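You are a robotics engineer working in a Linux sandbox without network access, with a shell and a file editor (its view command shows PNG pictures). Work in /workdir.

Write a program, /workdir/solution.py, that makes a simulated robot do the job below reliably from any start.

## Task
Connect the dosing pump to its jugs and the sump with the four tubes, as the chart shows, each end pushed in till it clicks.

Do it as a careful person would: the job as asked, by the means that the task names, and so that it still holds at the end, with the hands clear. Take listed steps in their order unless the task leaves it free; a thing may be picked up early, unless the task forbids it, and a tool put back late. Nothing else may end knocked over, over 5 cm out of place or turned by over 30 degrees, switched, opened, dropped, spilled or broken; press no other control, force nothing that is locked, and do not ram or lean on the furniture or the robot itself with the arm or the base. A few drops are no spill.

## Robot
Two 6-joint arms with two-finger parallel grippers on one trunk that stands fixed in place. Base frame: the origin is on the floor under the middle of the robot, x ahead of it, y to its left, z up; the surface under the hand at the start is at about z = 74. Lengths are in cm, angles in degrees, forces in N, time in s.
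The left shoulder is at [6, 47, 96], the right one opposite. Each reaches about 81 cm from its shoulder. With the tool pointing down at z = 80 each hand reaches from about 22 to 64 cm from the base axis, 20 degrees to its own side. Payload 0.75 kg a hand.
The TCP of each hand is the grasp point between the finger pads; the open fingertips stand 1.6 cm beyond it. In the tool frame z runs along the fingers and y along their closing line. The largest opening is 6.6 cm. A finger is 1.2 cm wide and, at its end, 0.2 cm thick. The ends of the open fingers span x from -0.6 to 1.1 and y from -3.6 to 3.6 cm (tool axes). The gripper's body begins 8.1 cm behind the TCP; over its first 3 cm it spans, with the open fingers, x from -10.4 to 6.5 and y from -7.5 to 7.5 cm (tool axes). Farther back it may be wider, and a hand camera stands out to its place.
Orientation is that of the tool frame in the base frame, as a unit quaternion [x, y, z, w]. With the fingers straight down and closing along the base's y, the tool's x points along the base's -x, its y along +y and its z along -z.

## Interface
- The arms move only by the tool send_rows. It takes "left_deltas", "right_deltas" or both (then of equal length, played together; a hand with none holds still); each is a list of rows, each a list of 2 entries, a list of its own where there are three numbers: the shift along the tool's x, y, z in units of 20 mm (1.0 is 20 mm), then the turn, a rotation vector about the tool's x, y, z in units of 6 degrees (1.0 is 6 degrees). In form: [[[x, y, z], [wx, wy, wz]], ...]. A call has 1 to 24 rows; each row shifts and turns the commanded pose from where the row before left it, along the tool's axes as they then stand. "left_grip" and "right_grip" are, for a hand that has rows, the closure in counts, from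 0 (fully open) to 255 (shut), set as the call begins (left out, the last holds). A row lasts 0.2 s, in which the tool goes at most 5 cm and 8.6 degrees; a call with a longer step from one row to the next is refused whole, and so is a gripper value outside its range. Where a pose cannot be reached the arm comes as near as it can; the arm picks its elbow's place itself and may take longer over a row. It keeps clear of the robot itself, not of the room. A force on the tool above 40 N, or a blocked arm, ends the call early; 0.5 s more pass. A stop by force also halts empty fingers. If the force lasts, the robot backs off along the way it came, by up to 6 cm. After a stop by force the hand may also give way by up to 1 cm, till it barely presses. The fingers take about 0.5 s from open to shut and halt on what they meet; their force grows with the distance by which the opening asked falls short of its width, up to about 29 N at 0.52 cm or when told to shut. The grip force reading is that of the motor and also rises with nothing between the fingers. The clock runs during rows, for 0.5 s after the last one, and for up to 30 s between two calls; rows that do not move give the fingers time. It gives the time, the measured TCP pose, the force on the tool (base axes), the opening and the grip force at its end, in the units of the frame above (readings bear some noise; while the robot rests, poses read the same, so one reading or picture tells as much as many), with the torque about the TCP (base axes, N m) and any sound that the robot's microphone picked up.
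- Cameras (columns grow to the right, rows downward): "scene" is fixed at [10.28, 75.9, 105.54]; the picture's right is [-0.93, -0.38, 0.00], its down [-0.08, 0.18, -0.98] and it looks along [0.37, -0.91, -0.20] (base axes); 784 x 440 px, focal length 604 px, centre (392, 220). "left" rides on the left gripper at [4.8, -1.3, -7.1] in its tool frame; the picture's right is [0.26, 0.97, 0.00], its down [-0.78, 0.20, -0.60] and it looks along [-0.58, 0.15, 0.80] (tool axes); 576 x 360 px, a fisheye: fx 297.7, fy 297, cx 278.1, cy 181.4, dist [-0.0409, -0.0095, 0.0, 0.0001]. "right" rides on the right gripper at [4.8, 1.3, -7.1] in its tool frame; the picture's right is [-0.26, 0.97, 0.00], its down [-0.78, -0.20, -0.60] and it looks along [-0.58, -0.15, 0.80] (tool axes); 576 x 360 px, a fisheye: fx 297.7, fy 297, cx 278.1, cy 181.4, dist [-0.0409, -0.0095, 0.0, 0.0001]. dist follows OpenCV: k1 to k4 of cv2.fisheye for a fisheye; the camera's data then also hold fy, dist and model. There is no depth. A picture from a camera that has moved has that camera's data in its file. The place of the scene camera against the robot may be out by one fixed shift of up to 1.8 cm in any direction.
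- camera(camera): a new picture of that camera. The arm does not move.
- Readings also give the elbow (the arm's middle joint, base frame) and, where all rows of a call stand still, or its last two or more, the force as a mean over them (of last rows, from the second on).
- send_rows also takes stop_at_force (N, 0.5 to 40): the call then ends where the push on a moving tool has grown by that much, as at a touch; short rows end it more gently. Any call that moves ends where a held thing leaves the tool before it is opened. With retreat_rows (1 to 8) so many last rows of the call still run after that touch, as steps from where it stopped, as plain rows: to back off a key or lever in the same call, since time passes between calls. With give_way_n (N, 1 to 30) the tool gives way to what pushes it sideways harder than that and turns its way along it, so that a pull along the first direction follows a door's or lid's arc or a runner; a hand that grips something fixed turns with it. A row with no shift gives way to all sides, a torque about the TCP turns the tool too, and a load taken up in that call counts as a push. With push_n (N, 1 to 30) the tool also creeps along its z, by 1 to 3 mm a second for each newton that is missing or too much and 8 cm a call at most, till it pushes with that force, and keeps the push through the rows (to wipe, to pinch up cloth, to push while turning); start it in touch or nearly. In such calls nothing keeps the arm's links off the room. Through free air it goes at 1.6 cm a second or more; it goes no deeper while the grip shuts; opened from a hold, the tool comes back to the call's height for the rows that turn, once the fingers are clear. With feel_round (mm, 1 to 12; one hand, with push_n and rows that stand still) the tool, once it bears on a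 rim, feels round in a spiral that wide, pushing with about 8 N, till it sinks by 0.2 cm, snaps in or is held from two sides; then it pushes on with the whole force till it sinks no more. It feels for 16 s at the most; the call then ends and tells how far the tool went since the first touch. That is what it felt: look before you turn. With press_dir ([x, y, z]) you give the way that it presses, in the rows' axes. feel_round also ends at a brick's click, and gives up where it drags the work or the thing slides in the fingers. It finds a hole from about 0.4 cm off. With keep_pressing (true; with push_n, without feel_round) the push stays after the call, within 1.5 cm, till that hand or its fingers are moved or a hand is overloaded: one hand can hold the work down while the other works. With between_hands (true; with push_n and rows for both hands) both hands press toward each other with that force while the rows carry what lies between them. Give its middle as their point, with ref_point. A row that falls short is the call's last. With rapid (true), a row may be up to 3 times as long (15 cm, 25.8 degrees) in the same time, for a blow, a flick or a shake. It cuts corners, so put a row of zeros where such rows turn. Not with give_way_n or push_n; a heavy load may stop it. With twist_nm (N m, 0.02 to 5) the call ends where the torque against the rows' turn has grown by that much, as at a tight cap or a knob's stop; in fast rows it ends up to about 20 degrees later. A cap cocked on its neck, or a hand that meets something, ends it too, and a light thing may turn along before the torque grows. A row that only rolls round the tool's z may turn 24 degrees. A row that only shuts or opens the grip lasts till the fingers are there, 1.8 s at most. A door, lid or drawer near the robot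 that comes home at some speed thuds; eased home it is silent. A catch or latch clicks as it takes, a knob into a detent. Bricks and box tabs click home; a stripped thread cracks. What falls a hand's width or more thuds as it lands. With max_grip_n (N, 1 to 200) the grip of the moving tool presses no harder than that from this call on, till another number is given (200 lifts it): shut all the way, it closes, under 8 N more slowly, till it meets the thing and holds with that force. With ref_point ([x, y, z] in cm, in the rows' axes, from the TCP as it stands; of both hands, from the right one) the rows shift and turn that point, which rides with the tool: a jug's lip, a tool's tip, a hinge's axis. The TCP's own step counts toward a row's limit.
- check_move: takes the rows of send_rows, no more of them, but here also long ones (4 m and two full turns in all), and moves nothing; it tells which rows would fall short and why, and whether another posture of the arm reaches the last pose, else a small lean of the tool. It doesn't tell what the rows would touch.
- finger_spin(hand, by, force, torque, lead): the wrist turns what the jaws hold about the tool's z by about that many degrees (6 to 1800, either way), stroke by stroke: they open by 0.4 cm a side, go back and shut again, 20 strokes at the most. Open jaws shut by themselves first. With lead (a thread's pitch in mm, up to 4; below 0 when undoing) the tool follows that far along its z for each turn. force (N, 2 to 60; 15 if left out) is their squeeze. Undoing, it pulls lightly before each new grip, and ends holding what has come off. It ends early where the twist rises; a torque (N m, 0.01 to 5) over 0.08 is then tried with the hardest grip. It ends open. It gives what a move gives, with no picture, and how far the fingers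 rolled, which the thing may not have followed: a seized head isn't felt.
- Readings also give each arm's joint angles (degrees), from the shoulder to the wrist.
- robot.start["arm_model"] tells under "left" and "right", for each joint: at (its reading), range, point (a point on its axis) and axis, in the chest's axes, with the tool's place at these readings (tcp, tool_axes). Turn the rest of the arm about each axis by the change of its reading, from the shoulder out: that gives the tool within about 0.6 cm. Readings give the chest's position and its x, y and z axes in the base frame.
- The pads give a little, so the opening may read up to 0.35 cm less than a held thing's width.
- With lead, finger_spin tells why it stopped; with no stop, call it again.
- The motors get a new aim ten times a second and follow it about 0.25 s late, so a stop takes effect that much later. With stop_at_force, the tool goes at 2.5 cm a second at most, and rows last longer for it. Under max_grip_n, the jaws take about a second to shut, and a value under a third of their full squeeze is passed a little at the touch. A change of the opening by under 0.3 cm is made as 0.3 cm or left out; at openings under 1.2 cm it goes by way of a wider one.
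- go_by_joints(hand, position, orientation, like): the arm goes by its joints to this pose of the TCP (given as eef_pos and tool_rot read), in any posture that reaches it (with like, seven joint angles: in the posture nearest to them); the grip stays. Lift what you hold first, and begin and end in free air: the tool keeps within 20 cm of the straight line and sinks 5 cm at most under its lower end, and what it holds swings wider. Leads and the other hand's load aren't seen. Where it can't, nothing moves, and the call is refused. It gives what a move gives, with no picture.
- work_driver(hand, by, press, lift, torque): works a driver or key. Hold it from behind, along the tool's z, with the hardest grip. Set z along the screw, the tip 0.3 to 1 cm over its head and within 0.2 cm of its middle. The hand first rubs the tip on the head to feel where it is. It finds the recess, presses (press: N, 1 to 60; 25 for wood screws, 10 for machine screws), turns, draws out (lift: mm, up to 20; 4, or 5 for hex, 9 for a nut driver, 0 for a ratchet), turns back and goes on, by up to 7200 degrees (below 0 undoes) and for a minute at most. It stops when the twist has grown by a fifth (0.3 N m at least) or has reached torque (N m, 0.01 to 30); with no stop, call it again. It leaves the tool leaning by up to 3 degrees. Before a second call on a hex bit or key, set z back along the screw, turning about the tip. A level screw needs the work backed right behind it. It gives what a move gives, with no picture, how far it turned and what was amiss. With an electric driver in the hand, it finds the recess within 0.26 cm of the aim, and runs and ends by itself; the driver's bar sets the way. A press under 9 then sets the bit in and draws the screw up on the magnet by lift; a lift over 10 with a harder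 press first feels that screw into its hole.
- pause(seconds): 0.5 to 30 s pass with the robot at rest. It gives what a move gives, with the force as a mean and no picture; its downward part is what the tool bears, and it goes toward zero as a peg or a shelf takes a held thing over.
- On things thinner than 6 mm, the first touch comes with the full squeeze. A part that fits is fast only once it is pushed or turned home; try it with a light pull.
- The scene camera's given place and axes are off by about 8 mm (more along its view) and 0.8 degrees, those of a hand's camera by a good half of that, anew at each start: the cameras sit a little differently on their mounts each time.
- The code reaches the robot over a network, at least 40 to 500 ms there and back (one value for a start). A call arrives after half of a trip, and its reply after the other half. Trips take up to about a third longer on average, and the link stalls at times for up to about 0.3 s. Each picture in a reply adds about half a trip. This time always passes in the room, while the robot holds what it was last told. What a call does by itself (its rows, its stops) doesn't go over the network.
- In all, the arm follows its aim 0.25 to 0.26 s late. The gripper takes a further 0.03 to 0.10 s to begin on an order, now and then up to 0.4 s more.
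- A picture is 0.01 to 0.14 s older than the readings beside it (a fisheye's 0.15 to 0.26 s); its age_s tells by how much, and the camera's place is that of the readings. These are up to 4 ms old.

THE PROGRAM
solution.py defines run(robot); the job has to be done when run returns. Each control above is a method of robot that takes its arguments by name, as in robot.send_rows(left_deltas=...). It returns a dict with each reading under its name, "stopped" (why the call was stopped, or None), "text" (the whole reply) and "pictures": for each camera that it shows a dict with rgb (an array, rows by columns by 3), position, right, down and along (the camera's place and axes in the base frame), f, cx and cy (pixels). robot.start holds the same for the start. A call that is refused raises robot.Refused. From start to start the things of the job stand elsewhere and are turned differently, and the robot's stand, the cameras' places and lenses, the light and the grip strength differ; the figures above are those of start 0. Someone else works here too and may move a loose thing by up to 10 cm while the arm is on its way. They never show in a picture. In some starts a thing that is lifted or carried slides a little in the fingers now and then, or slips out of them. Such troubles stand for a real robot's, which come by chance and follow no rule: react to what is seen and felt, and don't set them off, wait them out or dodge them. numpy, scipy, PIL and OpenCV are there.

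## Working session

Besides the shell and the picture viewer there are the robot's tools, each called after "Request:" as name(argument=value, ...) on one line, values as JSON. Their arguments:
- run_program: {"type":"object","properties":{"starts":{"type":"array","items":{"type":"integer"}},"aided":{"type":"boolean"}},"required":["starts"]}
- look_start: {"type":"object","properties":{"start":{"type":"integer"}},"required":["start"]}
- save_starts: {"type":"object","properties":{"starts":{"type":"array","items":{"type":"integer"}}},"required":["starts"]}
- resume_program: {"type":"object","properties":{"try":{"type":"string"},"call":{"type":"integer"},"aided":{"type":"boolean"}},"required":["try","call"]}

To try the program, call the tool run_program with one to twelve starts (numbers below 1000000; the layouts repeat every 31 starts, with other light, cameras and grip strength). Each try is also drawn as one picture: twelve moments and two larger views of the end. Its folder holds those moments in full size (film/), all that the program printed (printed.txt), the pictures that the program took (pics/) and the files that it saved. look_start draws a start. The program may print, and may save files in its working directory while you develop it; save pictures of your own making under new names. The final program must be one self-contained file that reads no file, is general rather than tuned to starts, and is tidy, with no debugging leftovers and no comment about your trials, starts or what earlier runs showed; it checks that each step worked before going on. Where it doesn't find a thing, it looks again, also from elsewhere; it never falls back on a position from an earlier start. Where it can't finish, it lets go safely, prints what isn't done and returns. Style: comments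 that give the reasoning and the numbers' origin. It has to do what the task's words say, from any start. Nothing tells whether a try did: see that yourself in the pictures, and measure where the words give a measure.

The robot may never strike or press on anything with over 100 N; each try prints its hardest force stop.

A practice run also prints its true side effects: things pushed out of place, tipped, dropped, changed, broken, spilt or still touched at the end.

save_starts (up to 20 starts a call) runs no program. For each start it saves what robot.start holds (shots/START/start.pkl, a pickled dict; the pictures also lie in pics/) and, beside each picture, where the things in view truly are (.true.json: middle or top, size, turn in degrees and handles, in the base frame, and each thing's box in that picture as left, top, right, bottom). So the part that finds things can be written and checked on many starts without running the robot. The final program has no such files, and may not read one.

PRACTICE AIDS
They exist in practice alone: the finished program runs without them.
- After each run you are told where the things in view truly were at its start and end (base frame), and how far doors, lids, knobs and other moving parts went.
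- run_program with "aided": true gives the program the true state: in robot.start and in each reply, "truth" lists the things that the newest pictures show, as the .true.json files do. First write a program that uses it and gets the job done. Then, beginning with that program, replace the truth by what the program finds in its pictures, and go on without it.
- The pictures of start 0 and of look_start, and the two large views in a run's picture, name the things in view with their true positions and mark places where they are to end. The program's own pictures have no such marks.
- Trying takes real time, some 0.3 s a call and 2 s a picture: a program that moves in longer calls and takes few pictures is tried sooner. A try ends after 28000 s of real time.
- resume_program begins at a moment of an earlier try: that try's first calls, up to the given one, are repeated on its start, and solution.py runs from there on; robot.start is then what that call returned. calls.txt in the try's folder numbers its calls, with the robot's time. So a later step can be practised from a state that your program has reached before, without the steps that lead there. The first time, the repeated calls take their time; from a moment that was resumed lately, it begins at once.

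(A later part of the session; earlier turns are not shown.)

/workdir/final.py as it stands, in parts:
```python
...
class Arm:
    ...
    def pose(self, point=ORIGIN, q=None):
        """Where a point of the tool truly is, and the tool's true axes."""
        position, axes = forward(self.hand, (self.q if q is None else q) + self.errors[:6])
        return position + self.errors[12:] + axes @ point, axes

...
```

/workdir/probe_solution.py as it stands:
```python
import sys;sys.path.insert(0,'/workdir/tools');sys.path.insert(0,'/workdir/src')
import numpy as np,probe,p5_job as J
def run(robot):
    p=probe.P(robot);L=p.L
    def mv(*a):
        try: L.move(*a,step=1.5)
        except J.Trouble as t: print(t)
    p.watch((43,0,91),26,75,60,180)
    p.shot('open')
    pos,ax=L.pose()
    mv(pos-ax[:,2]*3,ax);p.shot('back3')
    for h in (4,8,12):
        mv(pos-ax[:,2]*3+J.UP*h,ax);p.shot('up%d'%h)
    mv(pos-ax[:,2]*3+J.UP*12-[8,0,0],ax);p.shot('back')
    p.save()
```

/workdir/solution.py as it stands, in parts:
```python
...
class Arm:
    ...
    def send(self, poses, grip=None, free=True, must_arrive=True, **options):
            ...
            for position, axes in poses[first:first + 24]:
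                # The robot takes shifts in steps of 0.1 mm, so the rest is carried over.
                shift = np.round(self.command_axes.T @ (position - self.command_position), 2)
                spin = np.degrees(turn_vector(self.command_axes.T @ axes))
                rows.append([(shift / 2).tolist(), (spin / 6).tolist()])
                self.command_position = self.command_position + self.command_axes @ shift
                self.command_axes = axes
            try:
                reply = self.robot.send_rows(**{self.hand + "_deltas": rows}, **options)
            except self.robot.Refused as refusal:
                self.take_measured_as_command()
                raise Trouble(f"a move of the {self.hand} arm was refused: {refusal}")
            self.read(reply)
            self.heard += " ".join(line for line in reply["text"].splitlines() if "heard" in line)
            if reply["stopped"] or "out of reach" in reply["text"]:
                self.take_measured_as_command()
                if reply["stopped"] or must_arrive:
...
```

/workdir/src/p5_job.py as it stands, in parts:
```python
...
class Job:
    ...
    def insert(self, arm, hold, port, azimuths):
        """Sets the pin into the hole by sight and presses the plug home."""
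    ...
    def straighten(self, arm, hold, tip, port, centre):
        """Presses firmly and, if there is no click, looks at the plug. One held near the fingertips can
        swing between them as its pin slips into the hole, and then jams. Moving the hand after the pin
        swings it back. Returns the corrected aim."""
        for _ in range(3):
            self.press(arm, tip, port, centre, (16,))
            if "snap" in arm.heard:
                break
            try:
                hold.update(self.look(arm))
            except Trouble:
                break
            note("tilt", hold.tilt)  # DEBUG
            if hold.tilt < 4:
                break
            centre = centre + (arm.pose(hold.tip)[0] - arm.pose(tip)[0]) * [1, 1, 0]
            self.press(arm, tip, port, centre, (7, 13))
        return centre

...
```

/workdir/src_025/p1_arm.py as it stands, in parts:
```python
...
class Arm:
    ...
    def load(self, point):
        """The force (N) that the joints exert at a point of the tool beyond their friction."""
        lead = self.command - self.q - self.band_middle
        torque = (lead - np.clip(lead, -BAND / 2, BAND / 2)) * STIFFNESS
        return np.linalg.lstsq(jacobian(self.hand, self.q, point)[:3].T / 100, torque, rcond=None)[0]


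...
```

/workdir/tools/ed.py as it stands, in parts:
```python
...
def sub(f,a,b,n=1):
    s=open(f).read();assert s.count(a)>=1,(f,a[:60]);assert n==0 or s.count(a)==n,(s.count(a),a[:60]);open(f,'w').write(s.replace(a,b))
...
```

```bash
cd /workdir; awk '$1>=340 && $1<=368' runs/060_start239/notes.txt | cut -c1-110; echo; awk '$1>=440 && $1<=462' runs/060_start239/notes.txt | cut -c1-110; echo; awk '$1>=275 && $1<=290' runs/060_start414/notes.txt | cut -c1-110;  echo; awk '$1>=353 && $1<=368' runs/060_start303/notes.txt | cut -c1-110; cd tools; python - <<'E'
import pickle
L=pickle.load(open('../runs/060_start239/log.pkl','rb'))
for c in (355,359,363,450,454,458):
    print(c,[(t['centre'],t['tilt']) for t in L[c][2]['truth'] if 'plug' in t['name'] and t['centre'][1]<4 and 82<t['centre'][2]<88])
E
```

```text
344 hold change 8.01 -0.00 0.92
344 ring [0.02 -0.03 -0.03] 0.80
348 at -0.38 0 [-0.47 0.02 0.30] [0.02 0.02 -1.00]
349 press 3 [-0.12 0.12 0.03] [-2.00 -3.10 1.60] 
350 press 5 [0.03 0.03 -0.18] [-1.70 -1.10 5.50] 
351 press 7 [0.03 0.03 -0.28] [-2.80 -5.30 10.10] 
352 press 10 [0.04 0.02 -0.40] [-2.00 -2.20 12.20] 
353 press 13 [0.07 0.01 -0.50] [-2.40 -2.40 16.10] 
354 press 16 [0.08 0.01 -0.52] [-2.20 -2.40 19.10] 
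355 hold change 6.91 -0.01 1.00
355 tilt 4.44
356 press 7 [0.03 0.03 -0.54] [-0.40 -0.70 9.80] 
357 press 13 [0.04 0.02 -0.53] [-1.00 -0.10 15.50] 
358 press 16 [0.05 0.02 -0.52] [-1.60 -2.80 20.20] 
359 hold change 7.10 -0.01 0.96
359 tilt 5.32
360 press 7 [0.02 0.04 -0.54] [-3.80 -6.20 9.30] 
361 press 13 [0.04 0.04 -0.53] [-2.50 -3.80 17.50] 
362 press 16 [0.06 0.04 -0.53] [-0.70 0.70 20.10] 
363 hold change 8.24 -0.01 0.96
363 tilt 5.98
364 press 7 [0.06 0.07 -0.55] [-1.00 0.00 9.20] 
365 press 13 [0.06 0.05 -0.54] [-2.50 -3.70 17.40] 
366 press 19 [0.07 0.06 -0.56] [-0.90 0.10 22.80] 
367 press 19 [0.10 0.07 -0.61] [-0.40 2.20 22.90] 
368 press 19 [-0.30 0.00 -1.11] [-4.70 -4.80 22.40] heard: snap

443 at 0 0 [-0.03 0.03 -0.01] [0.01 -0.01 -1.00]
444 press 3 [0.02 0.01 -0.23] [-3.10 -4.30 6.50] 
445 press 5 [0.07 0.04 -0.31] [-2.70 -3.40 8.10] 
446 press 7 [0.15 0.01 -0.45] [-2.10 -1.90 12.50] 
447 press 10 [0.14 0.01 -0.50] [-3.70 -4.20 16.40] 
448 press 13 [0.14 -0.01 -0.50] [-1.50 0.20 19.00] 
449 press 16 [0.15 -0.02 -0.55] [-0.40 -1.40 20.70] 
450 hold change 6.70 -0.04 0.88
450 tilt 4.74
451 press 7 [0.38 0.05 -0.59] [3.10 2.30 10.40] 
452 press 13 [0.35 0.02 -0.60] [0.60 0.30 15.80] 
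453 press 16 [0.34 0.03 -0.60] [1.80 1.90 19.50] 
454 hold change 7.20 -0.04 0.88
454 tilt 4.38
455 press 7 [0.55 0.08 -0.62] [3.20 1.00 8.00] 
456 press 13 [0.30 -0.02 -0.69] [0.80 0.90 17.40] 
457 press 16 [0.30 -0.02 -0.69] [-0.80 -1.50 21.90] 
458 hold change 5.71 -0.06 0.92
458 tilt 2.17
459 press 19 [0.19 -0.05 -0.75] [-2.40 -2.90 24.40] 
460 press 19 [0.13 -0.01 -1.15] [0.70 0.20 22.40] heard: snap

275 at 0 0 [0.05 -0.08 -0.09] [-0.00 -0.01 -1.00]
276 press 3 [0.03 -0.11 -0.26] [4.30 -0.50 7.00] 
277 press 5 [0.04 -0.10 -0.35] [5.00 0.00 9.80] 
278 press 7 [0.05 -0.10 -0.39] [3.40 -2.00 12.40] 
279 press 10 [-0.02 -0.02 -0.49] [2.10 -0.60 14.10] 
280 press 13 [0.00 -0.00 -0.54] [4.00 -1.00 17.40] 
281 press 16 [0.00 -0.01 -0.60] [6.80 0.40 22.00] 
282 hold change 8.06 -0.08 0.88
282 tilt 5.41
283 press 7 [-0.09 0.24 -0.60] [-3.00 -0.10 12.50] 
284 press 13 [-0.08 0.23 -0.61] [4.00 0.90 17.70] 
285 press 16 [-0.08 0.23 -0.61] [5.00 0.10 19.20] 
286 hold change 6.47 -0.10 0.85
286 tilt 3.46
287 press 19 [-0.08 0.23 -0.98] [4.60 1.70 20.80] heard: snap

353 at 0 0 [-0.01 0.00 -0.06] [0.02 -0.01 -1.00]
354 press 3 [-0.01 -0.01 -0.25] [-5.10 1.50 6.50] 
355 press 5 [-0.00 -0.01 -0.30] [1.70 -0.70 9.00] 
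356 press 7 [0.00 -0.02 -0.42] [2.00 0.20 11.70] 
357 press 10 [-0.02 -0.01 -0.49] [3.40 -0.70 15.80] 
358 press 13 [-0.02 -0.01 -0.59] [5.70 -1.00 19.50] 
359 press 16 [-0.03 0.00 -0.75] [3.80 0.10 21.20] 
360 hold change 7.12 -0.15 0.96
360 tilt 4.47
361 press 7 [-0.08 0.15 -0.75] [2.30 -0.10 12.90] 
362 press 13 [-0.07 0.15 -0.75] [-2.90 -0.40 19.50] 
363 press 16 [-0.07 0.12 -1.07] [-0.50 0.40 19.90] 
364 hold change 4.56 -0.26 0.96
364 tilt 2.15
365 press 19 [-0.06 0.11 -1.08] [2.30 -0.50 25.40] heard: snap
355 [([51.7, -2.4, 83.1], 1), ([52.4, -18.9, 85.7], 1), ([50.4, 2.7, 83.6], 5)]
359 [([51.7, -2.4, 83.1], 1), ([52.4, -18.9, 85.7], 1), ([50.4, 2.6, 83.6], 5)]
363 [([51.7, -2.4, 83.1], 1), ([52.4, -18.9, 85.7], 1), ([50.4, 2.6, 83.5], 6)]
450 [([51.7, -2.4, 83.1], 2), ([52.4, -18.9, 85.7], 1), ([50.5, 2.7, 83.2], 3), ([52.4, -25.3, 85.7], 0), ([52.8, -6.5, 83.6], 5)]
454 [([51.6, -2.4, 83.1], 2), ([52.4, -18.9, 85.7], 1), ([50.4, 2.7, 83.2], 3), ([52.4, -25.3, 85.7], 0), ([52.7, -6.6, 83.5], 4)]
458 [([51.2, -2.5, 83.0], 3), ([52.4, -18.9, 85.7], 1), ([50.0, 2.6, 83.1], 4), ([52.4, -25.3, 85.7], 0), ([52.3, -6.7, 83.4], 3)]
```

```bash
cd /workdir/tools && cat > /tmp/e.py <<'E'
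from ed import *
f="../src/p5_job.py"
sub(f,"""            if hold.tilt < 4:
                break
            centre = centre + (arm.pose(hold.tip)[0] - arm.pose(tip)[0]) * [1, 1, 0]
""","""            shift = (arm.pose(hold.tip)[0] - arm.pose(tip)[0]) * [1, 1, 0]
            if hold.tilt < 4 or np.linalg.norm(shift) < 0.05:
                break
            centre = centre + shift
""")
E
PYTHONPATH=. python /tmp/e.py && python build.py; cd /workdir && diff v/solution_047.py final.py; awk 'length>120' final.py | wc -l; python -m py_compile final.py && cp final.py solution.py && cp final.py v/solution_061.py && cp -r src src_061
```

```text
1873 lines
1136a1137,1141
>     def tilt(self):
>         """How many degrees the pin points away from straight down."""
>         return np.degrees(np.arccos(min(1, -self.arm.pose()[1][2] @ self.plug.axis)))
> 
>     @property
1637c1642
<             if (arm.pose()[1] @ hold.plug.axis)[2] > -np.cos(np.radians(2)):
---
>             if hold.tilt > 2:
1647,1648c1652,1655
<             if self.enter(arm, hold.tip, port, target):
<                 self.press(arm, hold.tip, port, target, (16, 19, 22, 25))
---
>             held, tip = hold.plug, hold.tip
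>             if self.enter(arm, tip, port, target):
>                 target = self.straighten(arm, hold, tip, port, target)
>                 self.press(arm, tip, port, target, (19, 22, 25))
1650c1657
<                     self.push_on_shoulder(arm, hold.plug, port, target, azimuth)
---
>                     self.push_on_shoulder(arm, held, port, target, azimuth)
1667a1675,1693
> 
>     def straighten(self, arm, hold, tip, port, centre):
>         """Presses firmly and, if there is no click, looks at the plug. One held near the fingertips can
>         swing between them as its pin slips into the hole, and then jams. Moving the hand after the pin
>         swings it back. Returns the corrected aim."""
>         for _ in range(3):
>             self.press(arm, tip, port, centre, (16,))
>             if "snap" in arm.heard:
>                 break
>             try:
>                 hold.update(self.look(arm))
>             except Trouble:
>                 break
>             shift = (arm.pose(hold.tip)[0] - arm.pose(tip)[0]) * [1, 1, 0]
>             if hold.tilt < 4 or np.linalg.norm(shift) < 0.05:
>                 break
>             centre = centre + shift
>             self.press(arm, tip, port, centre, (7, 13))
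>         return centre
0
```

Request:
run_program(starts=[600,601,602,603,604,605,606,607,608,609,610,611])

```text
start 600: the program ran to its end; ended at 712 s after 406 calls; force stops 0; side effects: none; picture: runs/061_start600/film.png
truly, at the start (base frame, cm): red dosing tube middle [31.7, 0.1, 74.4]; red tube plug middle [33.6, -11.4, 74.8], turned 24.0 degrees; red tube plug middle [37.9, -9.8, 74.8], turned -161.0 degrees; blue dosing tube middle [22.7, 10.5, 74.3]; blue tube plug middle [23.1, -1.2, 74.8], turned -168.0 degrees; blue tube plug middle [27.6, -0.1, 74.8], turned 16.0 degrees; red dosing tube middle [27.7, -22.8, 74.4]; red tube plug middle [25.2, -11.4, 74.8], turned 3.0 degrees; red tube plug middle [29.8, -11.3, 74.8], turned 179.0 degrees; blue dosing tube middle [34.6, -36.1, 74.4]; blue tube plug middle [34.7, -24.4, 74.8], turned 166.0 degrees; blue tube plug middle [39.2, -25.4, 74.8], turned -9.0 degrees; buffer jug middle [49.0, 6.0, 79.9], turned -105.0 degrees; nano sump middle [52.8, -35.5, 79.3], turned -94.0 degrees; calcium jug middle [49.3, 19.4, 79.9], turned -85.0 degrees; twin dosing pump middle [49.4, -10.8, 78.0], turned -92.0 degrees
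truly, at the end (base frame, cm): red dosing tube middle [48.9, 6.6, 93.0]; red tube plug middle [46.3, 19.0, 85.7], turned 58.0 degrees; red tube plug middle [46.0, -3.7, 83.2], turned -145.0 degrees; blue dosing tube middle [43.7, -2.7, 84.5]; blue tube plug middle [45.7, -13.3, 83.1], turned -168.0 degrees; blue tube plug middle [46.0, 6.7, 85.7], turned 101.0 degrees; red dosing tube middle [50.3, -17.4, 93.0]; red tube plug middle [48.7, -29.9, 85.8], turned 129.0 degrees; red tube plug middle [45.8, -8.0, 83.2], turned -25.0 degrees; blue dosing tube middle [49.6, -25.2, 93.9]; blue tube plug middle [48.2, -36.3, 85.7], turned 112.0 degrees; blue tube plug middle [45.6, -17.6, 83.1], turned -35.0 degrees; nano sump middle [52.8, -35.5, 79.3], turned -94.0 degrees; calcium jug middle [49.3, 19.3, 79.9], turned -85.0 degrees
All eight plugs clicked home.

start 601: the program ran to its end; ended at 707 s after 419 calls; force stops 0; side effects: none; picture: runs/061_start601/film.png
truly, at the start (base frame, cm): red dosing tube middle [42.3, 18.6, 74.4]; red tube plug middle [39.4, 7.3, 74.8], turned -5.0 degrees; red tube plug middle [43.9, 7.0, 74.8], turned 175.0 degrees; blue dosing tube middle [37.3, 10.5, 74.4]; blue tube plug middle [39.3, -1.0, 74.8], turned -160.0 degrees; blue tube plug middle [43.6, 0.7, 74.8], turned 24.0 degrees; red dosing tube middle [31.7, -24.7, 74.4]; red tube plug middle [32.4, -13.0, 74.8], turned -13.0 degrees; red tube plug middle [36.9, -14.2, 74.8], turned 163.0 degrees; blue dosing tube middle [42.0, -19.6, 74.4]; blue tube plug middle [39.7, -8.1, 74.8], turned 178.0 degrees; blue tube plug middle [44.3, -8.1, 74.8], turned 3.0 degrees; buffer jug middle [51.4, 18.2, 79.9], turned -93.0 degrees; calcium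 jug middle [56.1, 30.5, 79.9], turned -86.0 degrees; twin dosing pump middle [53.4, 1.2, 78.0], turned -84.0 degrees; nano sump middle [55.6, -23.2, 79.3], turned -87.0 degrees
truly, at the end (base frame, cm): red dosing tube middle [54.1, 17.0, 93.7]; red tube plug middle [54.6, 29.3, 85.8], turned 95.0 degrees; red tube plug middle [49.1, 7.7, 83.3], turned -139.0 degrees; blue dosing tube middle [53.3, 6.7, 93.3]; blue tube plug middle [48.9, 17.1, 85.7], turned 92.0 degrees; blue tube plug middle [50.1, -1.8, 83.1], turned -138.0 degrees; red dosing tube middle [52.9, -6.0, 93.5]; red tube plug middle [50.8, -18.2, 85.8], turned 111.0 degrees; red tube plug middle [49.5, 3.5, 83.1], turned -25.0 degrees; blue dosing tube middle [53.3, -13.9, 94.2]; blue tube plug middle [51.2, -24.6, 85.7], turned 110.0 degrees; blue tube plug middle [50.5, -6.1, 83.2], turned -17.0 degrees
calcium jug: the plug does not lie as it did
All eight plugs clicked home.

start 602: the program ran to its end; ended at 830 s after 393 calls; force stops 0; side effects: none; picture: runs/061_start602/film.png
truly, at the start (base frame, cm): red dosing tube middle [46.0, 13.4, 74.4]; red tube plug middle [44.6, 1.8, 74.8], turned 7.0 degrees; red tube plug middle [49.2, 2.2, 74.8], turned -178.0 degrees; blue dosing tube middle [37.4, 16.6, 74.4]; blue tube plug middle [35.0, 5.1, 74.8], turned 178.0 degrees; blue tube plug middle [39.6, 5.1, 74.8], turned 2.0 degrees; red dosing tube middle [30.7, -22.0, 74.5]; red tube plug middle [30.9, -10.2, 74.8], turned -13.0 degrees; red tube plug middle [36.6, -11.8, 74.8], turned -106.0 degrees; blue dosing tube middle [36.4, -13.5, 74.4]; blue tube plug middle [34.9, -1.9, 74.8], turned 173.0 degrees; blue tube plug middle [39.5, -2.2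, 74.8], turned 3.0 degrees; nano sump middle [54.6, -22.3, 79.3], turned -90.0 degrees; buffer jug middle [56.7, 16.1, 79.9], turned -100.0 degrees; twin dosing pump middle [58.8, -0.7, 78.0], turned -95.0 degrees; calcium jug middle [58.0, 28.4, 79.9], turned -87.0 degrees
truly, at the end (base frame, cm): red dosing tube middle [57.4, 16.3, 94.0]; red tube plug middle [55.1, 28.2, 85.7], turned 98.0 degrees; red tube plug middle [55.9, 6.5, 83.1], turned -133.0 degrees; blue dosing tube middle [57.9, 5.8, 93.3]; blue tube plug middle [53.8, 16.6, 85.7], turned 75.0 degrees; blue tube plug middle [55.0, -3.1, 83.1], turned -152.0 degrees; red dosing tube middle [55.5, -6.8, 93.7]; red tube plug middle [50.1, -17.0, 85.8], turned 129.0 degrees; red tube plug middle [55.5, 2.2, 83.2], turned -19.0 degrees; blue dosing tube middle [55.0, -14.4, 94.5]; blue tube plug middle [50.1, -23.4, 85.8], turned 90.0 degrees; blue tube plug middle [54.7, -7.3, 83.2], turned -38.0 degrees
All eight plugs clicked home.

start 603: the program ran to its end; ended at 822 s after 418 calls; force stops 0; side effects: none; picture: runs/061_start603/film.png
truly, at the start (base frame, cm): red dosing tube middle [38.6, 0.5, 74.3]; red tube plug middle [33.1, -10.0, 74.8], turned -8.0 degrees; red tube plug middle [37.7, -10.7, 74.8], turned -9.0 degrees; blue dosing tube middle [43.2, 5.9, 74.5]; blue tube plug middle [38.8, -4.5, 74.8], turned 160.0 degrees; blue tube plug middle [43.1, -6.1, 74.8], turned 156.0 degrees; red dosing tube middle [28.0, -33.9, 74.3]; red tube plug middle [29.1, -22.2, 74.8], turned -16.0 degrees; red tube plug middle [33.5, -23.5, 74.8], turned 162.0 degrees; blue dosing tube middle [35.5, -28.6, 74.4]; blue tube plug middle [36.6, -16.9, 74.8],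 turned 161.0 degrees; blue tube plug middle [41.0, -18.2, 74.8], turned -14.0 degrees; buffer jug middle [51.7, 6.7, 79.9], turned -96.0 degrees; nano sump middle [54.0, -35.5, 79.3], turned -94.0 degrees; calcium jug middle [54.5, 19.0, 79.9], turned -90.0 degrees; twin dosing pump middle [55.9, -10.7, 78.0], turned -85.0 degrees
truly, at the end (base frame, cm): red dosing tube middle [53.9, 5.9, 93.5]; red tube plug middle [51.5, 18.9, 85.8], turned 92.0 degrees; red tube plug middle [51.8, -4.1, 83.2], turned -163.0 degrees; blue dosing tube middle [54.1, -3.4, 93.2]; blue tube plug middle [48.8, 6.9, 85.7], turned 90.0 degrees; blue tube plug middle [52.6, -13.6, 83.2], turned -100.0 degrees; red dosing tube middle [53.4, -18.2, 93.6]; red tube plug middle [49.9, -30.0, 85.7], turned 113.0 degrees; red tube plug middle [52.1, -8.3, 83.1], turned -20.0 degrees; blue dosing tube middle [53.5, -26.1, 94.2]; blue tube plug middle [49.4, -36.4, 85.7], turned 104.0 degrees; blue tube plug middle [53.0, -17.9, 83.2], turned -27.0 degrees; nano sump middle [54.0, -35.5, 79.3], turned -94.0 degrees
All eight plugs clicked home.

start 604: the program ran to its end; ended at 776 s after 405 calls; force stops 0; side effects: none; picture: runs/061_start604/film.png
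truly, at the start (base frame, cm): red dosing tube middle [44.8, 8.3, 74.4]; red tube plug middle [37.1, 0.5, 74.8], turned 147.0 degrees; red tube plug middle [41.1, -2.0, 74.8], turned -32.0 degrees; blue dosing tube middle [40.2, 26.8, 74.4]; blue tube plug middle [33.0, 17.6, 74.8], turned 152.0 degrees; blue tube plug middle [37.1, 15.6, 74.8], turned -24.0 degrees; red dosing tube middle [31.3, -28.4, 74.4]; red tube plug middle [32.0, -16.7, 74.8], turned -13.0 degrees; red tube plug middle [36.4, -17.9, 74.8], turned 164.0 degrees; blue dosing tube middle [39.2, -22.9, 74.4]; blue tube plug middle [39.2, -11.2, 74.8], turned 167.0 degrees; blue tube plug middle [43.7, -12.1, 74.8], turned -8.0 degrees; buffer jug middle [54.3, 17.8, 79.9], turned -92.0 degrees; twin dosing pump middle [54.5, 1.0, 78.0], turned -95.0 degrees; calcium jug middle [63.9, 29.4, 79.9], turned -73.0 degrees; nano sump middle [56.4, -24.1, 79.3], turned -93.0 degrees
truly, at the end (base frame, cm): red dosing tube middle [59.2, 15.4, 92.8]; red tube plug middle [61.0, 28.5, 85.8], turned 70.0 degrees; red tube plug middle [51.6, 8.2, 83.2], turned -150.0 degrees; blue dosing tube middle [55.2, 7.0, 92.9]; blue tube plug middle [51.3, 17.9, 85.7], turned 89.0 degrees; blue tube plug middle [50.7, -1.3, 83.2], turned -156.0 degrees; red dosing tube middle [54.9, -6.5, 93.5]; red tube plug middle [52.2, -18.6, 85.8], turned 106.0 degrees; red tube plug middle [51.2, 4.0, 83.1], turned -27.0 degrees; blue dosing tube middle [53.8, -13.1, 92.3]; blue tube plug middle [51.8, -25.0, 85.7], turned 99.0 degrees; blue tube plug middle [50.3, -5.6, 83.1], turned -29.0 degrees
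All eight plugs clicked home.

start 605: the program ran to its end; ended at 666 s after 383 calls; force stops 0; side effects: none; picture: runs/061_start605/film.png
truly, at the start (base frame, cm): red dosing tube middle [43.9, 11.8, 74.4]; red tube plug middle [39.0, 1.2, 74.8], turned -11.0 degrees; red tube plug middle [43.5, 0.1, 74.8], turned 165.0 degrees; blue dosing tube middle [30.5, 15.2, 74.4]; blue tube plug middle [29.9, 3.5, 74.8], turned -173.0 degrees; blue tube plug middle [34.4, 4.2, 74.8], turned 11.0 degrees; red dosing tube middle [40.5, -21.4, 74.5]; red tube plug middle [31.9, -12.7, 74.8], turned 35.0 degrees; red tube plug middle [37.4, -10.4, 74.8], turned 10.0 degrees; blue dosing tube middle [41.7, -19.8, 74.5]; blue tube plug middle [40.2, -8.1, 74.8], turned 173.0 degrees; blue tube plug middle [44.9, -8.6, 74.8], turned 176.0 degrees; buffer jug middle [56.2, 17.3, 79.9], turned -90.0 degrees; calcium jug middle [55.5, 27.9, 79.9], turned -86.0 degrees; twin dosing pump middle [54.4, -0.2, 78.0], turned -82.0 degrees; nano sump middle [54.8, -23.9, 79.3], turned -81.0 degrees
truly, at the end (base frame, cm): red dosing tube middle [54.1, 15.8, 93.5]; red tube plug middle [52.5, 27.7, 85.8], turned 100.0 degrees; red tube plug middle [49.9, 6.2, 83.1], turned -118.0 degrees; blue dosing tube middle [55.2, 5.7, 93.6]; blue tube plug middle [53.2, 17.3, 85.7], turned 93.0 degrees; blue tube plug middle [51.3, -3.3, 83.1], turned -149.0 degrees; red dosing tube middle [52.7, -7.6, 93.5]; red tube plug middle [49.6, -19.4, 85.7], turned 115.0 degrees; red tube plug middle [50.5, 2.0, 83.1], turned -22.0 degrees; blue dosing tube middle [53.6, -15.5, 94.4]; blue tube plug middle [50.6, -25.8, 85.8], turned 89.0 degrees; blue tube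 plug middle [51.9, -7.5, 83.1], turned -31.0 degrees
All eight plugs clicked home.

start 606: the program ran to its end; ended at 634 s after 379 calls; force stops 0; side effects: none; picture: runs/061_start606/film.png
truly, at the start (base frame, cm): red dosing tube middle [44.2, 27.3, 74.4]; red tube plug middle [41.0, 16.1, 74.8], turned -2.0 degrees; red tube plug middle [45.6, 15.7, 74.8], turned 173.0 degrees; blue dosing tube middle [33.2, 21.6, 74.4]; blue tube plug middle [28.6, 10.9, 74.8], turned 166.0 degrees; blue tube plug middle [33.1, 9.9, 74.8], turned -10.0 degrees; red dosing tube middle [45.2, -8.7, 74.6]; red tube plug middle [41.7, 1.4, 74.8], turned 7.0 degrees; red tube plug middle [46.3, 1.9, 74.8], turned -174.0 degrees; blue dosing tube middle [35.2, -16.5, 74.3]; blue tube plug middle [39.8, -5.7, 74.8], turned 144.0 degrees; blue tube plug middle [43.6, -8.3, 74.8], turned -30.0 degrees; nano sump middle [55.9, -22.4, 79.3], turned -77.0 degrees; twin dosing pump middle [55.4, 0.2, 78.0], turned -96.0 degrees; buffer jug middle [57.8, 17.5, 79.9], turned -79.0 degrees
truly, at the end (base frame, cm): red dosing tube middle [56.9, 17.6, 93.0]; red tube plug middle [55.1, 30.1, 85.8], turned 84.0 degrees; red tube plug middle [52.6, 7.5, 83.1], turned -131.0 degrees; blue dosing tube middle [57.0, 5.6, 93.2]; blue tube plug middle [54.9, 16.9, 85.7], turned 86.0 degrees; blue tube plug middle [51.6, -2.1, 83.1], turned -169.0 degrees; red dosing tube middle [55.2, -6.9, 93.3]; red tube plug middle [50.3, -18.4, 85.8], turned 87.0 degrees; red tube plug middle [52.1, 3.2, 83.1], turned -46.0 degrees; blue dosing tube middle [53.2, -12.9, 93.1]; blue tube plug middle [51.8, -24.6, 85.7], turned 119.0 degrees; blue tube plug middle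 [51.1, -6.3, 83.1], turned -21.0 degrees
All eight plugs clicked home.

start 607: the program ran to its end; ended at 666 s after 395 calls; force stops 0; side effects: none; picture: runs/061_start607/film.png
truly, at the start (base frame, cm): red dosing tube middle [43.0, 12.3, 74.4]; red tube plug middle [38.6, 1.5, 74.8], turned -8.0 degrees; red tube plug middle [43.1, 0.6, 74.8], turned 167.0 degrees; blue dosing tube middle [37.3, 22.8, 74.4]; blue tube plug middle [32.7, 12.1, 74.8], turned 167.0 degrees; blue tube plug middle [37.2, 11.1, 74.8], turned -10.0 degrees; red dosing tube middle [35.7, -18.5, 74.4]; red tube plug middle [30.1, -8.3, 74.8], turned 19.0 degrees; red tube plug middle [34.4, -6.8, 74.8], turned -166.0 degrees; blue dosing tube middle [43.2, -20.2, 74.4]; blue tube plug middle [39.5, -8.9, 74.8], turned -174.0 degrees; blue tube plug middle [44.2, -8.7, 74.8], turned 8.0 degrees; nano sump middle [53.6, -22.4, 79.3], turned -92.0 degrees; twin dosing pump middle [56.6, 1.5, 78.0], turned -91.0 degrees; buffer jug middle [55.2, 17.8, 79.9], turned -88.0 degrees; calcium jug middle [55.2, 29.5, 79.9], turned -104.0 degrees
truly, at the end (base frame, cm): red dosing tube middle [54.4, 18.4, 94.0]; red tube plug middle [52.2, 30.2, 85.8], turned 80.0 degrees; red tube plug middle [53.1, 8.5, 83.1], turned -133.0 degrees; blue dosing tube middle [55.9, 7.2, 93.7]; blue tube plug middle [52.2, 17.7, 85.8], turned 73.0 degrees; blue tube plug middle [53.0, -1.0, 83.2], turned -144.0 degrees; red dosing tube middle [53.6, -5.5, 93.7]; red tube plug middle [49.2, -17.0, 85.7], turned 109.0 degrees; red tube plug middle [53.1, 4.3, 83.1], turned -17.0 degrees; blue dosing tube middle [53.2, -13.4, 94.4]; blue tube plug middle [49.0, -23.5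, 85.7], turned 87.0 degrees; blue tube plug middle [53.0, -5.2, 83.2], turned -44.0 degrees; calcium jug middle [55.2, 29.5, 79.9], turned -104.0 degrees
All eight plugs clicked home.

start 608: the program ran to its end; ended at 666 s after 398 calls; force stops 0; side effects: none; picture: runs/061_start608/film.png
truly, at the start (base frame, cm): red dosing tube middle [36.5, 18.1, 74.7]; red tube plug middle [37.6, 6.6, 74.8], turned -72.0 degrees; red tube plug middle [41.8, 7.7, 74.8], turned -163.0 degrees; blue dosing tube middle [34.1, 15.0, 74.4]; blue tube plug middle [28.3, 5.2, 74.8], turned 164.0 degrees; blue tube plug middle [33.4, 2.8, 74.8], turned 7.0 degrees; red dosing tube middle [30.7, -23.4, 74.4]; red tube plug middle [31.2, -11.7, 74.8], turned -12.0 degrees; red tube plug middle [35.7, -12.8, 74.8], turned 155.0 degrees; blue dosing tube middle [39.3, -11.7, 74.3]; blue tube plug middle [39.5, 0.2, 74.8], turned 162.0 degrees; blue tube plug middle [43.9, -1.2, 74.8], turned -16.0 degrees; nano sump middle [56.7, -18.5, 79.3], turned -93.0 degrees; twin dosing pump middle [53.8, 4.5, 78.0], turned -89.0 degrees; buffer jug middle [52.9, 22.1, 79.9], turned -88.0 degrees; calcium jug middle [50.9, 33.1, 79.9], turned -86.0 degrees
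truly, at the end (base frame, cm): red dosing tube middle [51.7, 21.4, 93.5]; red tube plug middle [47.9, 32.9, 85.7], turned 81.0 degrees; red tube plug middle [50.1, 11.3, 83.1], turned -120.0 degrees; blue dosing tube middle [53.4, 10.7, 93.5]; blue tube plug middle [50.0, 21.9, 85.8], turned 91.0 degrees; blue tube plug middle [50.3, 1.7, 83.1], turned -145.0 degrees; red dosing tube middle [53.9, -1.5, 93.8]; red tube plug middle [52.5, -13.1, 85.7], turned 109.0 degrees; red tube plug middle [50.2, 7.1, 83.1], turned -28.0 degrees; blue dosing tube middle [53.8, -9.1, 94.3]; blue tube plug middle [52.1, -19.4, 85.7], turned 96.0 degrees; blue tube plug middle [50.4, -2.5, 83.1], turned -35.0 degrees; calcium jug middle [50.9, 33.1, 79.9], turned -86.0 degrees
All eight plugs clicked home.

start 609: the program ran to its end; ended at 1113 s after 604 calls; force stops 1, the hardest at 44 N; side effects: none; picture: runs/061_start609/film.png
truly, at the start (base frame, cm): red dosing tube middle [35.5, 1.0, 75.0]; red tube plug middle [32.6, -10.3, 74.8], turned 1.0 degrees; red tube plug middle [37.3, -10.3, 74.8], turned 0.0 degrees; blue dosing tube middle [38.0, 12.7, 74.3]; blue tube plug middle [32.1, 2.7, 74.8], turned 160.0 degrees; blue tube plug middle [36.4, 1.1, 74.8], turned -16.0 degrees; red dosing tube middle [31.9, -30.0, 74.4]; red tube plug middle [29.8, -18.4, 74.8], turned 1.0 degrees; red tube plug middle [34.4, -18.5, 74.8], turned 177.0 degrees; blue dosing tube middle [40.3, -29.4, 74.4]; blue tube plug middle [39.6, -17.7, 74.8], turned 170.0 degrees; blue tube plug middle [44.2, -18.3, 74.8], turned -5.0 degrees; buffer jug middle [54.5, 7.5, 79.9], turned -90.0 degrees; twin dosing pump middle [53.7, -8.8, 78.0], turned -84.0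 degrees; calcium jug middle [63.0, 19.0, 79.9], turned -72.0 degrees; nano sump middle [55.5, -32.2, 79.3], turned -79.0 degrees
truly, at the end (base frame, cm): red dosing tube middle [57.6, 5.2, 92.8]; red tube plug middle [60.2, 18.1, 85.7], turned 69.0 degrees; red tube plug middle [49.4, -2.3, 83.1], turned -169.0 degrees; blue dosing tube middle [46.0, -1.8, 86.1]; blue tube plug middle [50.4, -11.8, 83.2], turned -132.0 degrees; blue tube plug middle [51.5, 7.5, 85.7], turned 70.0 degrees; red dosing tube middle [53.4, -16.7, 94.1]; red tube plug middle [50.2, -28.0, 85.7], turned 108.0 degrees; red tube plug middle [49.9, -6.6, 83.7], turned -14.0 degrees; blue dosing tube middle [53.1, -22.8, 92.7]; blue tube plug middle [51.3, -34.3, 85.7], turned 106.0 degrees; blue tube plug middle [50.9, -16.0, 83.2], turned -28.0 degrees; nano sump middle [55.5, -32.2, 79.3], turned -79.0 degrees
calcium jug: the plug does not lie as it did
pump A out: the right arm stopped: stopped in row 2 (right hand): the force on the tool passed its limit at 44 N (the readings are from after the stop); the commanded pose is now the measured one
pump A out: the red plug lies where it cannot be taken
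pump A out: the red plug lies where it cannot be taken
Leaving the tube from the sump A to the pump A out: the red plug is not to be found
No plug has clicked into: pump A out

start 610: the program ran to its end; ended at 734 s after 419 calls; force stops 0; side effects: none; picture: runs/061_start610/film.png
truly, at the start (base frame, cm): red dosing tube middle [39.2, 21.4, 74.3]; red tube plug middle [40.7, 9.9, 74.8], turned 22.0 degrees; red tube plug middle [45.0, 11.3, 74.8], turned -165.0 degrees; blue dosing tube middle [41.8, 14.0, 75.0]; blue tube plug middle [33.6, 5.6, 74.8], turned -24.0 degrees; blue tube plug middle [37.7, 3.6, 74.8], turned -27.0 degrees; red dosing tube middle [29.1, -14.8, 74.4]; red tube plug middle [29.9, -3.1, 74.8], turned -13.0 degrees; red tube plug middle [34.3, -4.3, 74.8], turned 163.0 degrees; blue dosing tube middle [43.5, -13.3, 74.3]; blue tube plug middle [39.8, -2.7, 74.8], turned -164.0 degrees; blue tube plug middle [44.2, -1.4, 74.8], turned 19.0 degrees; buffer jug middle [56.2, 20.3, 79.9], turned -90.0 degrees; calcium jug middle [54.9, 32.9, 79.9], turned -85.0 degrees; twin dosing pump middle [56.9, 3.7, 78.0], turned -102.0 degrees; nano sump middle [52.2, -20.1, 79.3], turned -91.0 degrees
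truly, at the end (base frame, cm): red dosing tube middle [55.0, 21.1, 93.9]; red tube plug middle [52.0, 32.7, 85.8], turned 73.0 degrees; red tube plug middle [54.8, 11.2, 83.1], turned -136.0 degrees; blue dosing tube middle [56.4, 8.7, 93.5]; blue tube plug middle [53.3, 20.3, 85.7], turned 72.0 degrees; blue tube plug middle [52.9, 1.8, 83.2], turned -145.0 degrees; red dosing tube middle [54.3, -4.1, 93.4]; red tube plug middle [47.8, -14.8, 85.8], turned 96.0 degrees; red tube plug middle [54.0, 7.1, 83.1], turned -32.0 degrees; blue dosing tube middle [50.7, -9.5, 92.6]; blue tube plug middle [47.7, -21.2, 85.7], turned 110.0 degrees; blue tube plug middle [52.0, -2.3, 83.2], turned -47.0 degrees; calcium jug middle [55.0, 32.9, 79.9], turned -85.0 degrees
All eight plugs clicked home.

start 611: the program ran to its end; ended at 818 s after 415 calls; force stops 0; side effects: none; picture: runs/061_start611/film.png
truly, at the start (base frame, cm): red dosing tube middle [45.0, 14.2, 74.5]; red tube plug middle [40.6, 4.8, 74.8], turned -19.0 degrees; red tube plug middle [44.4, 2.3, 74.9], turned 5.0 degrees; blue dosing tube middle [39.8, 26.4, 74.4]; blue tube plug middle [31.4, 18.3, 74.8], turned 144.0 degrees; blue tube plug middle [35.2, 15.7, 74.8], turned -32.0 degrees; red dosing tube middle [29.1, -23.4, 74.4]; red tube plug middle [31.0, -11.9, 74.8], turned -19.0 degrees; red tube plug middle [35.3, -13.5, 74.8], turned 157.0 degrees; blue dosing tube middle [45.4, -15.4, 74.4]; blue tube plug middle [40.0, -5.0, 74.8], turned -166.0 degrees; blue tube plug middle [44.4, -3.7, 74.8], turned 19.0 degrees; buffer jug middle [53.7, 17.7, 79.9], turned -87.0 degrees; twin dosing pump middle [54.6, 1.0, 78.0], turned -78.0 degrees; calcium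 jug middle [54.6, 29.9, 79.9], turned -90.0 degrees; nano sump middle [56.9, -24.1, 79.3], turned -90.0 degrees
truly, at the end (base frame, cm): red dosing tube middle [53.5, 17.7, 92.6]; red tube plug middle [51.6, 29.8, 85.7], turned 90.0 degrees; red tube plug middle [49.7, 7.0, 83.1], turned -180.0 degrees; blue dosing tube middle [54.5, 6.5, 93.7]; blue tube plug middle [50.7, 17.4, 85.7], turned 103.0 degrees; blue tube plug middle [51.7, -2.4, 83.1], turned -143.0 degrees; red dosing tube middle [55.0, -7.3, 93.4]; red tube plug middle [52.4, -18.9, 85.7], turned 107.0 degrees; red tube plug middle [50.6, 2.8, 83.1], turned -27.0 degrees; blue dosing tube middle [55.1, -13.7, 92.5]; blue tube plug middle [52.4, -25.3, 85.7], turned 95.0 degrees; blue tube plug middle [52.6, -6.5, 83.2], turned -17.0 degrees; calcium jug middle [54.6, 29.9, 79.9], turned -89.0 degrees
All eight plugs clicked home.
```

```bash
cd /workdir && cmp solution.py v/solution_061.py; sed -n 285,400p runs/061_start609/calls.txt | tr '\n' ';' | sed 's/send_rows/r/g'; echo; ls runs/061_start609/pics | grep png | tr '\n' ' ' | sed 's/.png//g' | cut -c700-1500; grep -c . runs/061_start609/calls.txt; grep -n -i "stop" runs/061_start609/calls.txt | head
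```

```text
285 535.4 s r;286 535.6 s camera;287 537.6 s r;288 537.7 s camera;289 539.5 s r;290 540.9 s r;291 541.1 s camera;292 542.2 s r;293 543.5 s r;294 544.5 s r;295 545.6 s r;296 547.5 s r;297 549.1 s r;298 550.8 s r;299 552.4 s r;300 554.1 s r;301 555.7 s r;302 557.4 s r;303 558.8 s r;304 560.7 s r;305 564.6 s r;306 564.7 s camera;307 567.2 s r;308 567.4 s camera;309 571.7 s r;310 571.9 s camera;311 573.5 s r;312 573.6 s camera;313 574.9 s r;314 576.2 s r;315 577.4 s r;316 578.7 s r;317 580.3 s r;318 581.6 s r;319 581.8 s camera;320 585.0 s r;321 588.5 s r;322 590.2 s r;323 591.6 s r;324 591.8 s camera;325 593.8 s r;326 593.9 s camera;327 595.5 s r;328 596.9 s r;329 597.1 s camera;330 598.2 s r;331 599.5 s r;332 600.5 s r;333 601.8 s r;334 603.5 s r;335 605.1 s r;336 606.8 s r;337 608.4 s r;338 609.7 s r;339 611.3 s r;340 612.8 s r;341 612.9 s camera;342 614.5 s r;343 615.7 s r;344 617.0 s r;345 618.2 s r;346 620.1 s r;347 621.8 s r;348 623.4 s r;349 625.3 s r;350 627.1 s r;351 628.8 s r;352 628.9 s camera;353 631.5 s r;354 633.5 s r;355 635.2 s r;356 635.4 s camera;357 637.9 s r;358 640.0 s r;359 641.6 s r;360 641.8 s camera;361 644.3 s r;362 646.4 s r;363 648.4 s r;364 649.9 s r;365 651.5 s r;366 653.4 s r;367 654.9 s r;368 656.5 s r;369 658.4 s r;370 659.8 s r;371 660.8 s r;372 661.9 s r;373 663.5 s r;374 665.2 s r;375 667.6 s r;376 669.7 s r;377 676.7 s r;378 676.9 s camera;379 678.7 s r;380 678.9 s camera;381 680.0 s r;382 681.5 s r;383 682.9 s r;384 684.2 s r;385 685.5 s r;386 687.1 s r;387 688.4 s r;388 688.5 s camera;389 690.9 s r;390 695.4 s r;391 700.9 s r;392 703.1 s r;393 706.0 s r;394 709.4 s r;395 713.1 s r;396 715.6 s r;397 717.0 s r;398 717.2 s camera;399 719.1 s r;400 719.3 s camera;
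33_right 349_right 351_right 353_right 355_right 363_right 368_right 370_right 373_right 386_right 397_right 401_right 406_right 425_right 427_right 435_right 446_right 448_right 451_right 467_right 470_right 472_right 474_right 483_right 488_right 490_right 493_right 505_right 513_right 515_right 517_right 519_right 521_right 523_right 526_right 528_right 530_right 532_right 534_right 537_left 540_right 543_left 546_right 549_right 551_right 555_left 558_right 560_right 562_right 564_right 566_right 568_right 571_right 573_right 575_right 577_right 579_right 581_right 583_right 585_right 587_right 590_left 593_right 596_right 598_right 600_right 603_right 605_right 607_right 609_right 611_right 613_right 615_right 617_right 619_right 621_right 624_right 627_left 630_right 632_right 636_lef
604
```

```bash
cd /workdir/tools && cat > t62.py <<'E'
import sys;sys.path.insert(0,'/workdir/src')
import numpy as np,pickle,cv2,types,dbg,json
import p5_job as J, p4_room as R
L=pickle.load(open('/workdir/runs/060_start330/log.pkl','rb'));S=pickle.load(open('/workdir/runs/060_start330/state.pkl','rb'))
P='/workdir/runs/061_start609/pics/%03d_right.png'
ims=[]
for k in (363,368,370,373,386,397,401,406):
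    im=cv2.imread(P%k);j=json.load(open((P%k)[:-4]+'.json'));print(k,j['position'],j['along'])
    im=(255*(im/255.)**.7).astype(np.uint8);im=cv2.resize(im[30:250,170:400],None,fx=1.7,fy=1.7,interpolation=cv2.INTER_CUBIC)
    cv2.putText(im,str(k),(5,18),0,.6,(0,0,255),2);ims.append(im)
cv2.imwrite('/workdir/v/a.png',np.vstack([np.hstack(ims[:4]),np.hstack(ims[4:])]))
E
python t62.py; cd .. && cat > solution.py <<'E'
def run(robot):
    for k in ("right_eef_pos","right_wrist_force","right_grip_width","stopped"): print(k,robot.start[k])
    r = robot.camera(camera="right")
    print([(t["name"],t["centre"],t["tilt"]) for t in r.get("truth", []) if "tube plug" in t["name"] or "pump" in t["name"]])
E
```

```text
363 [30.16, -28.57, 88.46] [0.4246, 0.2346, -0.8744]
368 [37.96, -8.18, 89.32] [0.9945, -0.0283, -0.1012]
370 [40.99, -7.6, 87.5] [0.9948, -0.0264, -0.0981]
373 [41.1, -7.77, 86.62] [0.9948, -0.0346, -0.0961]
386 [40.92, -7.57, 86.44] [0.9954, -0.0349, -0.0895]
397 [40.93, -7.63, 85.04] [0.997, -0.0478, -0.0602]
401 [40.78, -7.66, 84.95] [0.9975, -0.0464, -0.0537]
406 [40.59, -7.73, 84.8] [0.9978, -0.048, -0.0462]
```

View /workdir/v/a.png

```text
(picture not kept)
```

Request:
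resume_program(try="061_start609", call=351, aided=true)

```text
start 609: the program ran to its end; ended at 629 s after 1 calls; force stops 0; side effects: dose a sump plug is still touched; dose blue tube jug is still touched; picture: runs/062_start609/film.png
truly, at the start (base frame, cm): red dosing tube middle [35.5, 1.0, 75.0]; red tube plug middle [32.6, -10.3, 74.8], turned 1.0 degrees; red tube plug middle [37.3, -10.3, 74.8], turned 0.0 degrees; blue dosing tube middle [38.0, 12.7, 74.3]; blue tube plug middle [32.1, 2.7, 74.8], turned 160.0 degrees; blue tube plug middle [36.4, 1.1, 74.8], turned -16.0 degrees; red dosing tube middle [31.9, -30.0, 74.4]; red tube plug middle [29.8, -18.4, 74.8], turned 1.0 degrees; red tube plug middle [34.4, -18.5, 74.8], turned 177.0 degrees; blue dosing tube middle [40.3, -29.4, 74.4]; blue tube plug middle [39.6, -17.7, 74.8], turned 170.0 degrees; blue tube plug middle [44.2, -18.3, 74.8], turned -5.0 degrees; buffer jug middle [54.5, 7.5, 79.9], turned -90.0 degrees; twin dosing pump middle [53.7, -8.8, 78.0], turned -84.0 degrees; calcium jug middle [63.0, 19.0, 79.9], turned -72.0 degrees; nano sump middle [55.5, -32.2, 79.3], turned -79.0 degrees
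truly, at the end (base frame, cm): red dosing tube middle [57.5, 5.3, 92.8]; red tube plug middle [60.2, 18.1, 85.7], turned 68.0 degrees; red tube plug middle [49.3, -2.3, 83.1], turned -169.0 degrees; blue dosing tube middle [46.6, -1.7, 85.4]; blue tube plug middle [50.3, -11.8, 83.1], turned -132.0 degrees; blue tube plug middle [51.5, 7.5, 85.7], turned 70.0 degrees; red dosing tube middle [53.0, -16.2, 93.8]; red tube plug middle [50.1, -28.0, 85.7], turned 110.0 degrees; red tube plug middle [50.0, -6.5, 83.7], turned -17.0 degrees; blue dosing tube middle [40.3, -29.4, 74.4]; blue tube plug middle [39.6, -17.7, 74.8], turned 170.0 degrees; blue tube plug middle [44.2, -18.3, 74.8], turned -5.0 degrees; twin dosing pump middle [53.7, -8.8, 78.0], turned -84.0 degrees; buffer jug middle [54.5, 7.5, 79.9], turned -90.0 degrees; nano sump middle [55.5, -32.2, 79.3], turned -79.0 degrees; tubing chart middle [75.6, -18.4, 87.3], turned -88.0 degrees
right_eef_pos [49.6, -7.88, 84.22]
right_wrist_force [1.0, 1.2, 21.0]
right_grip_width 1.31
stopped None
[('red tube plug', [60.2, 18.1, 85.7], 1), ('red tube plug', [49.3, -2.3, 83.1], 0), ('blue tube plug', [50.3, -11.8, 83.1], 2), ('blue tube plug', [51.5, 7.5, 85.7], 1), ('red tube plug', [50.1, -28.0, 85.7], 1), ('red tube plug', [50.0, -6.5, 83.7], 6), ('blue tube plug', [39.6, -17.7, 74.8], 90), ('blue tube plug', [44.2, -18.3, 74.8], 90), ('twin dosing pump', [53.7, -8.8, 78.0], 1)]
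```

```bash
cd /workdir && cp solution.py probe_solution.py && cp v/solution_061.py solution.py
```

```text
(no output)
```

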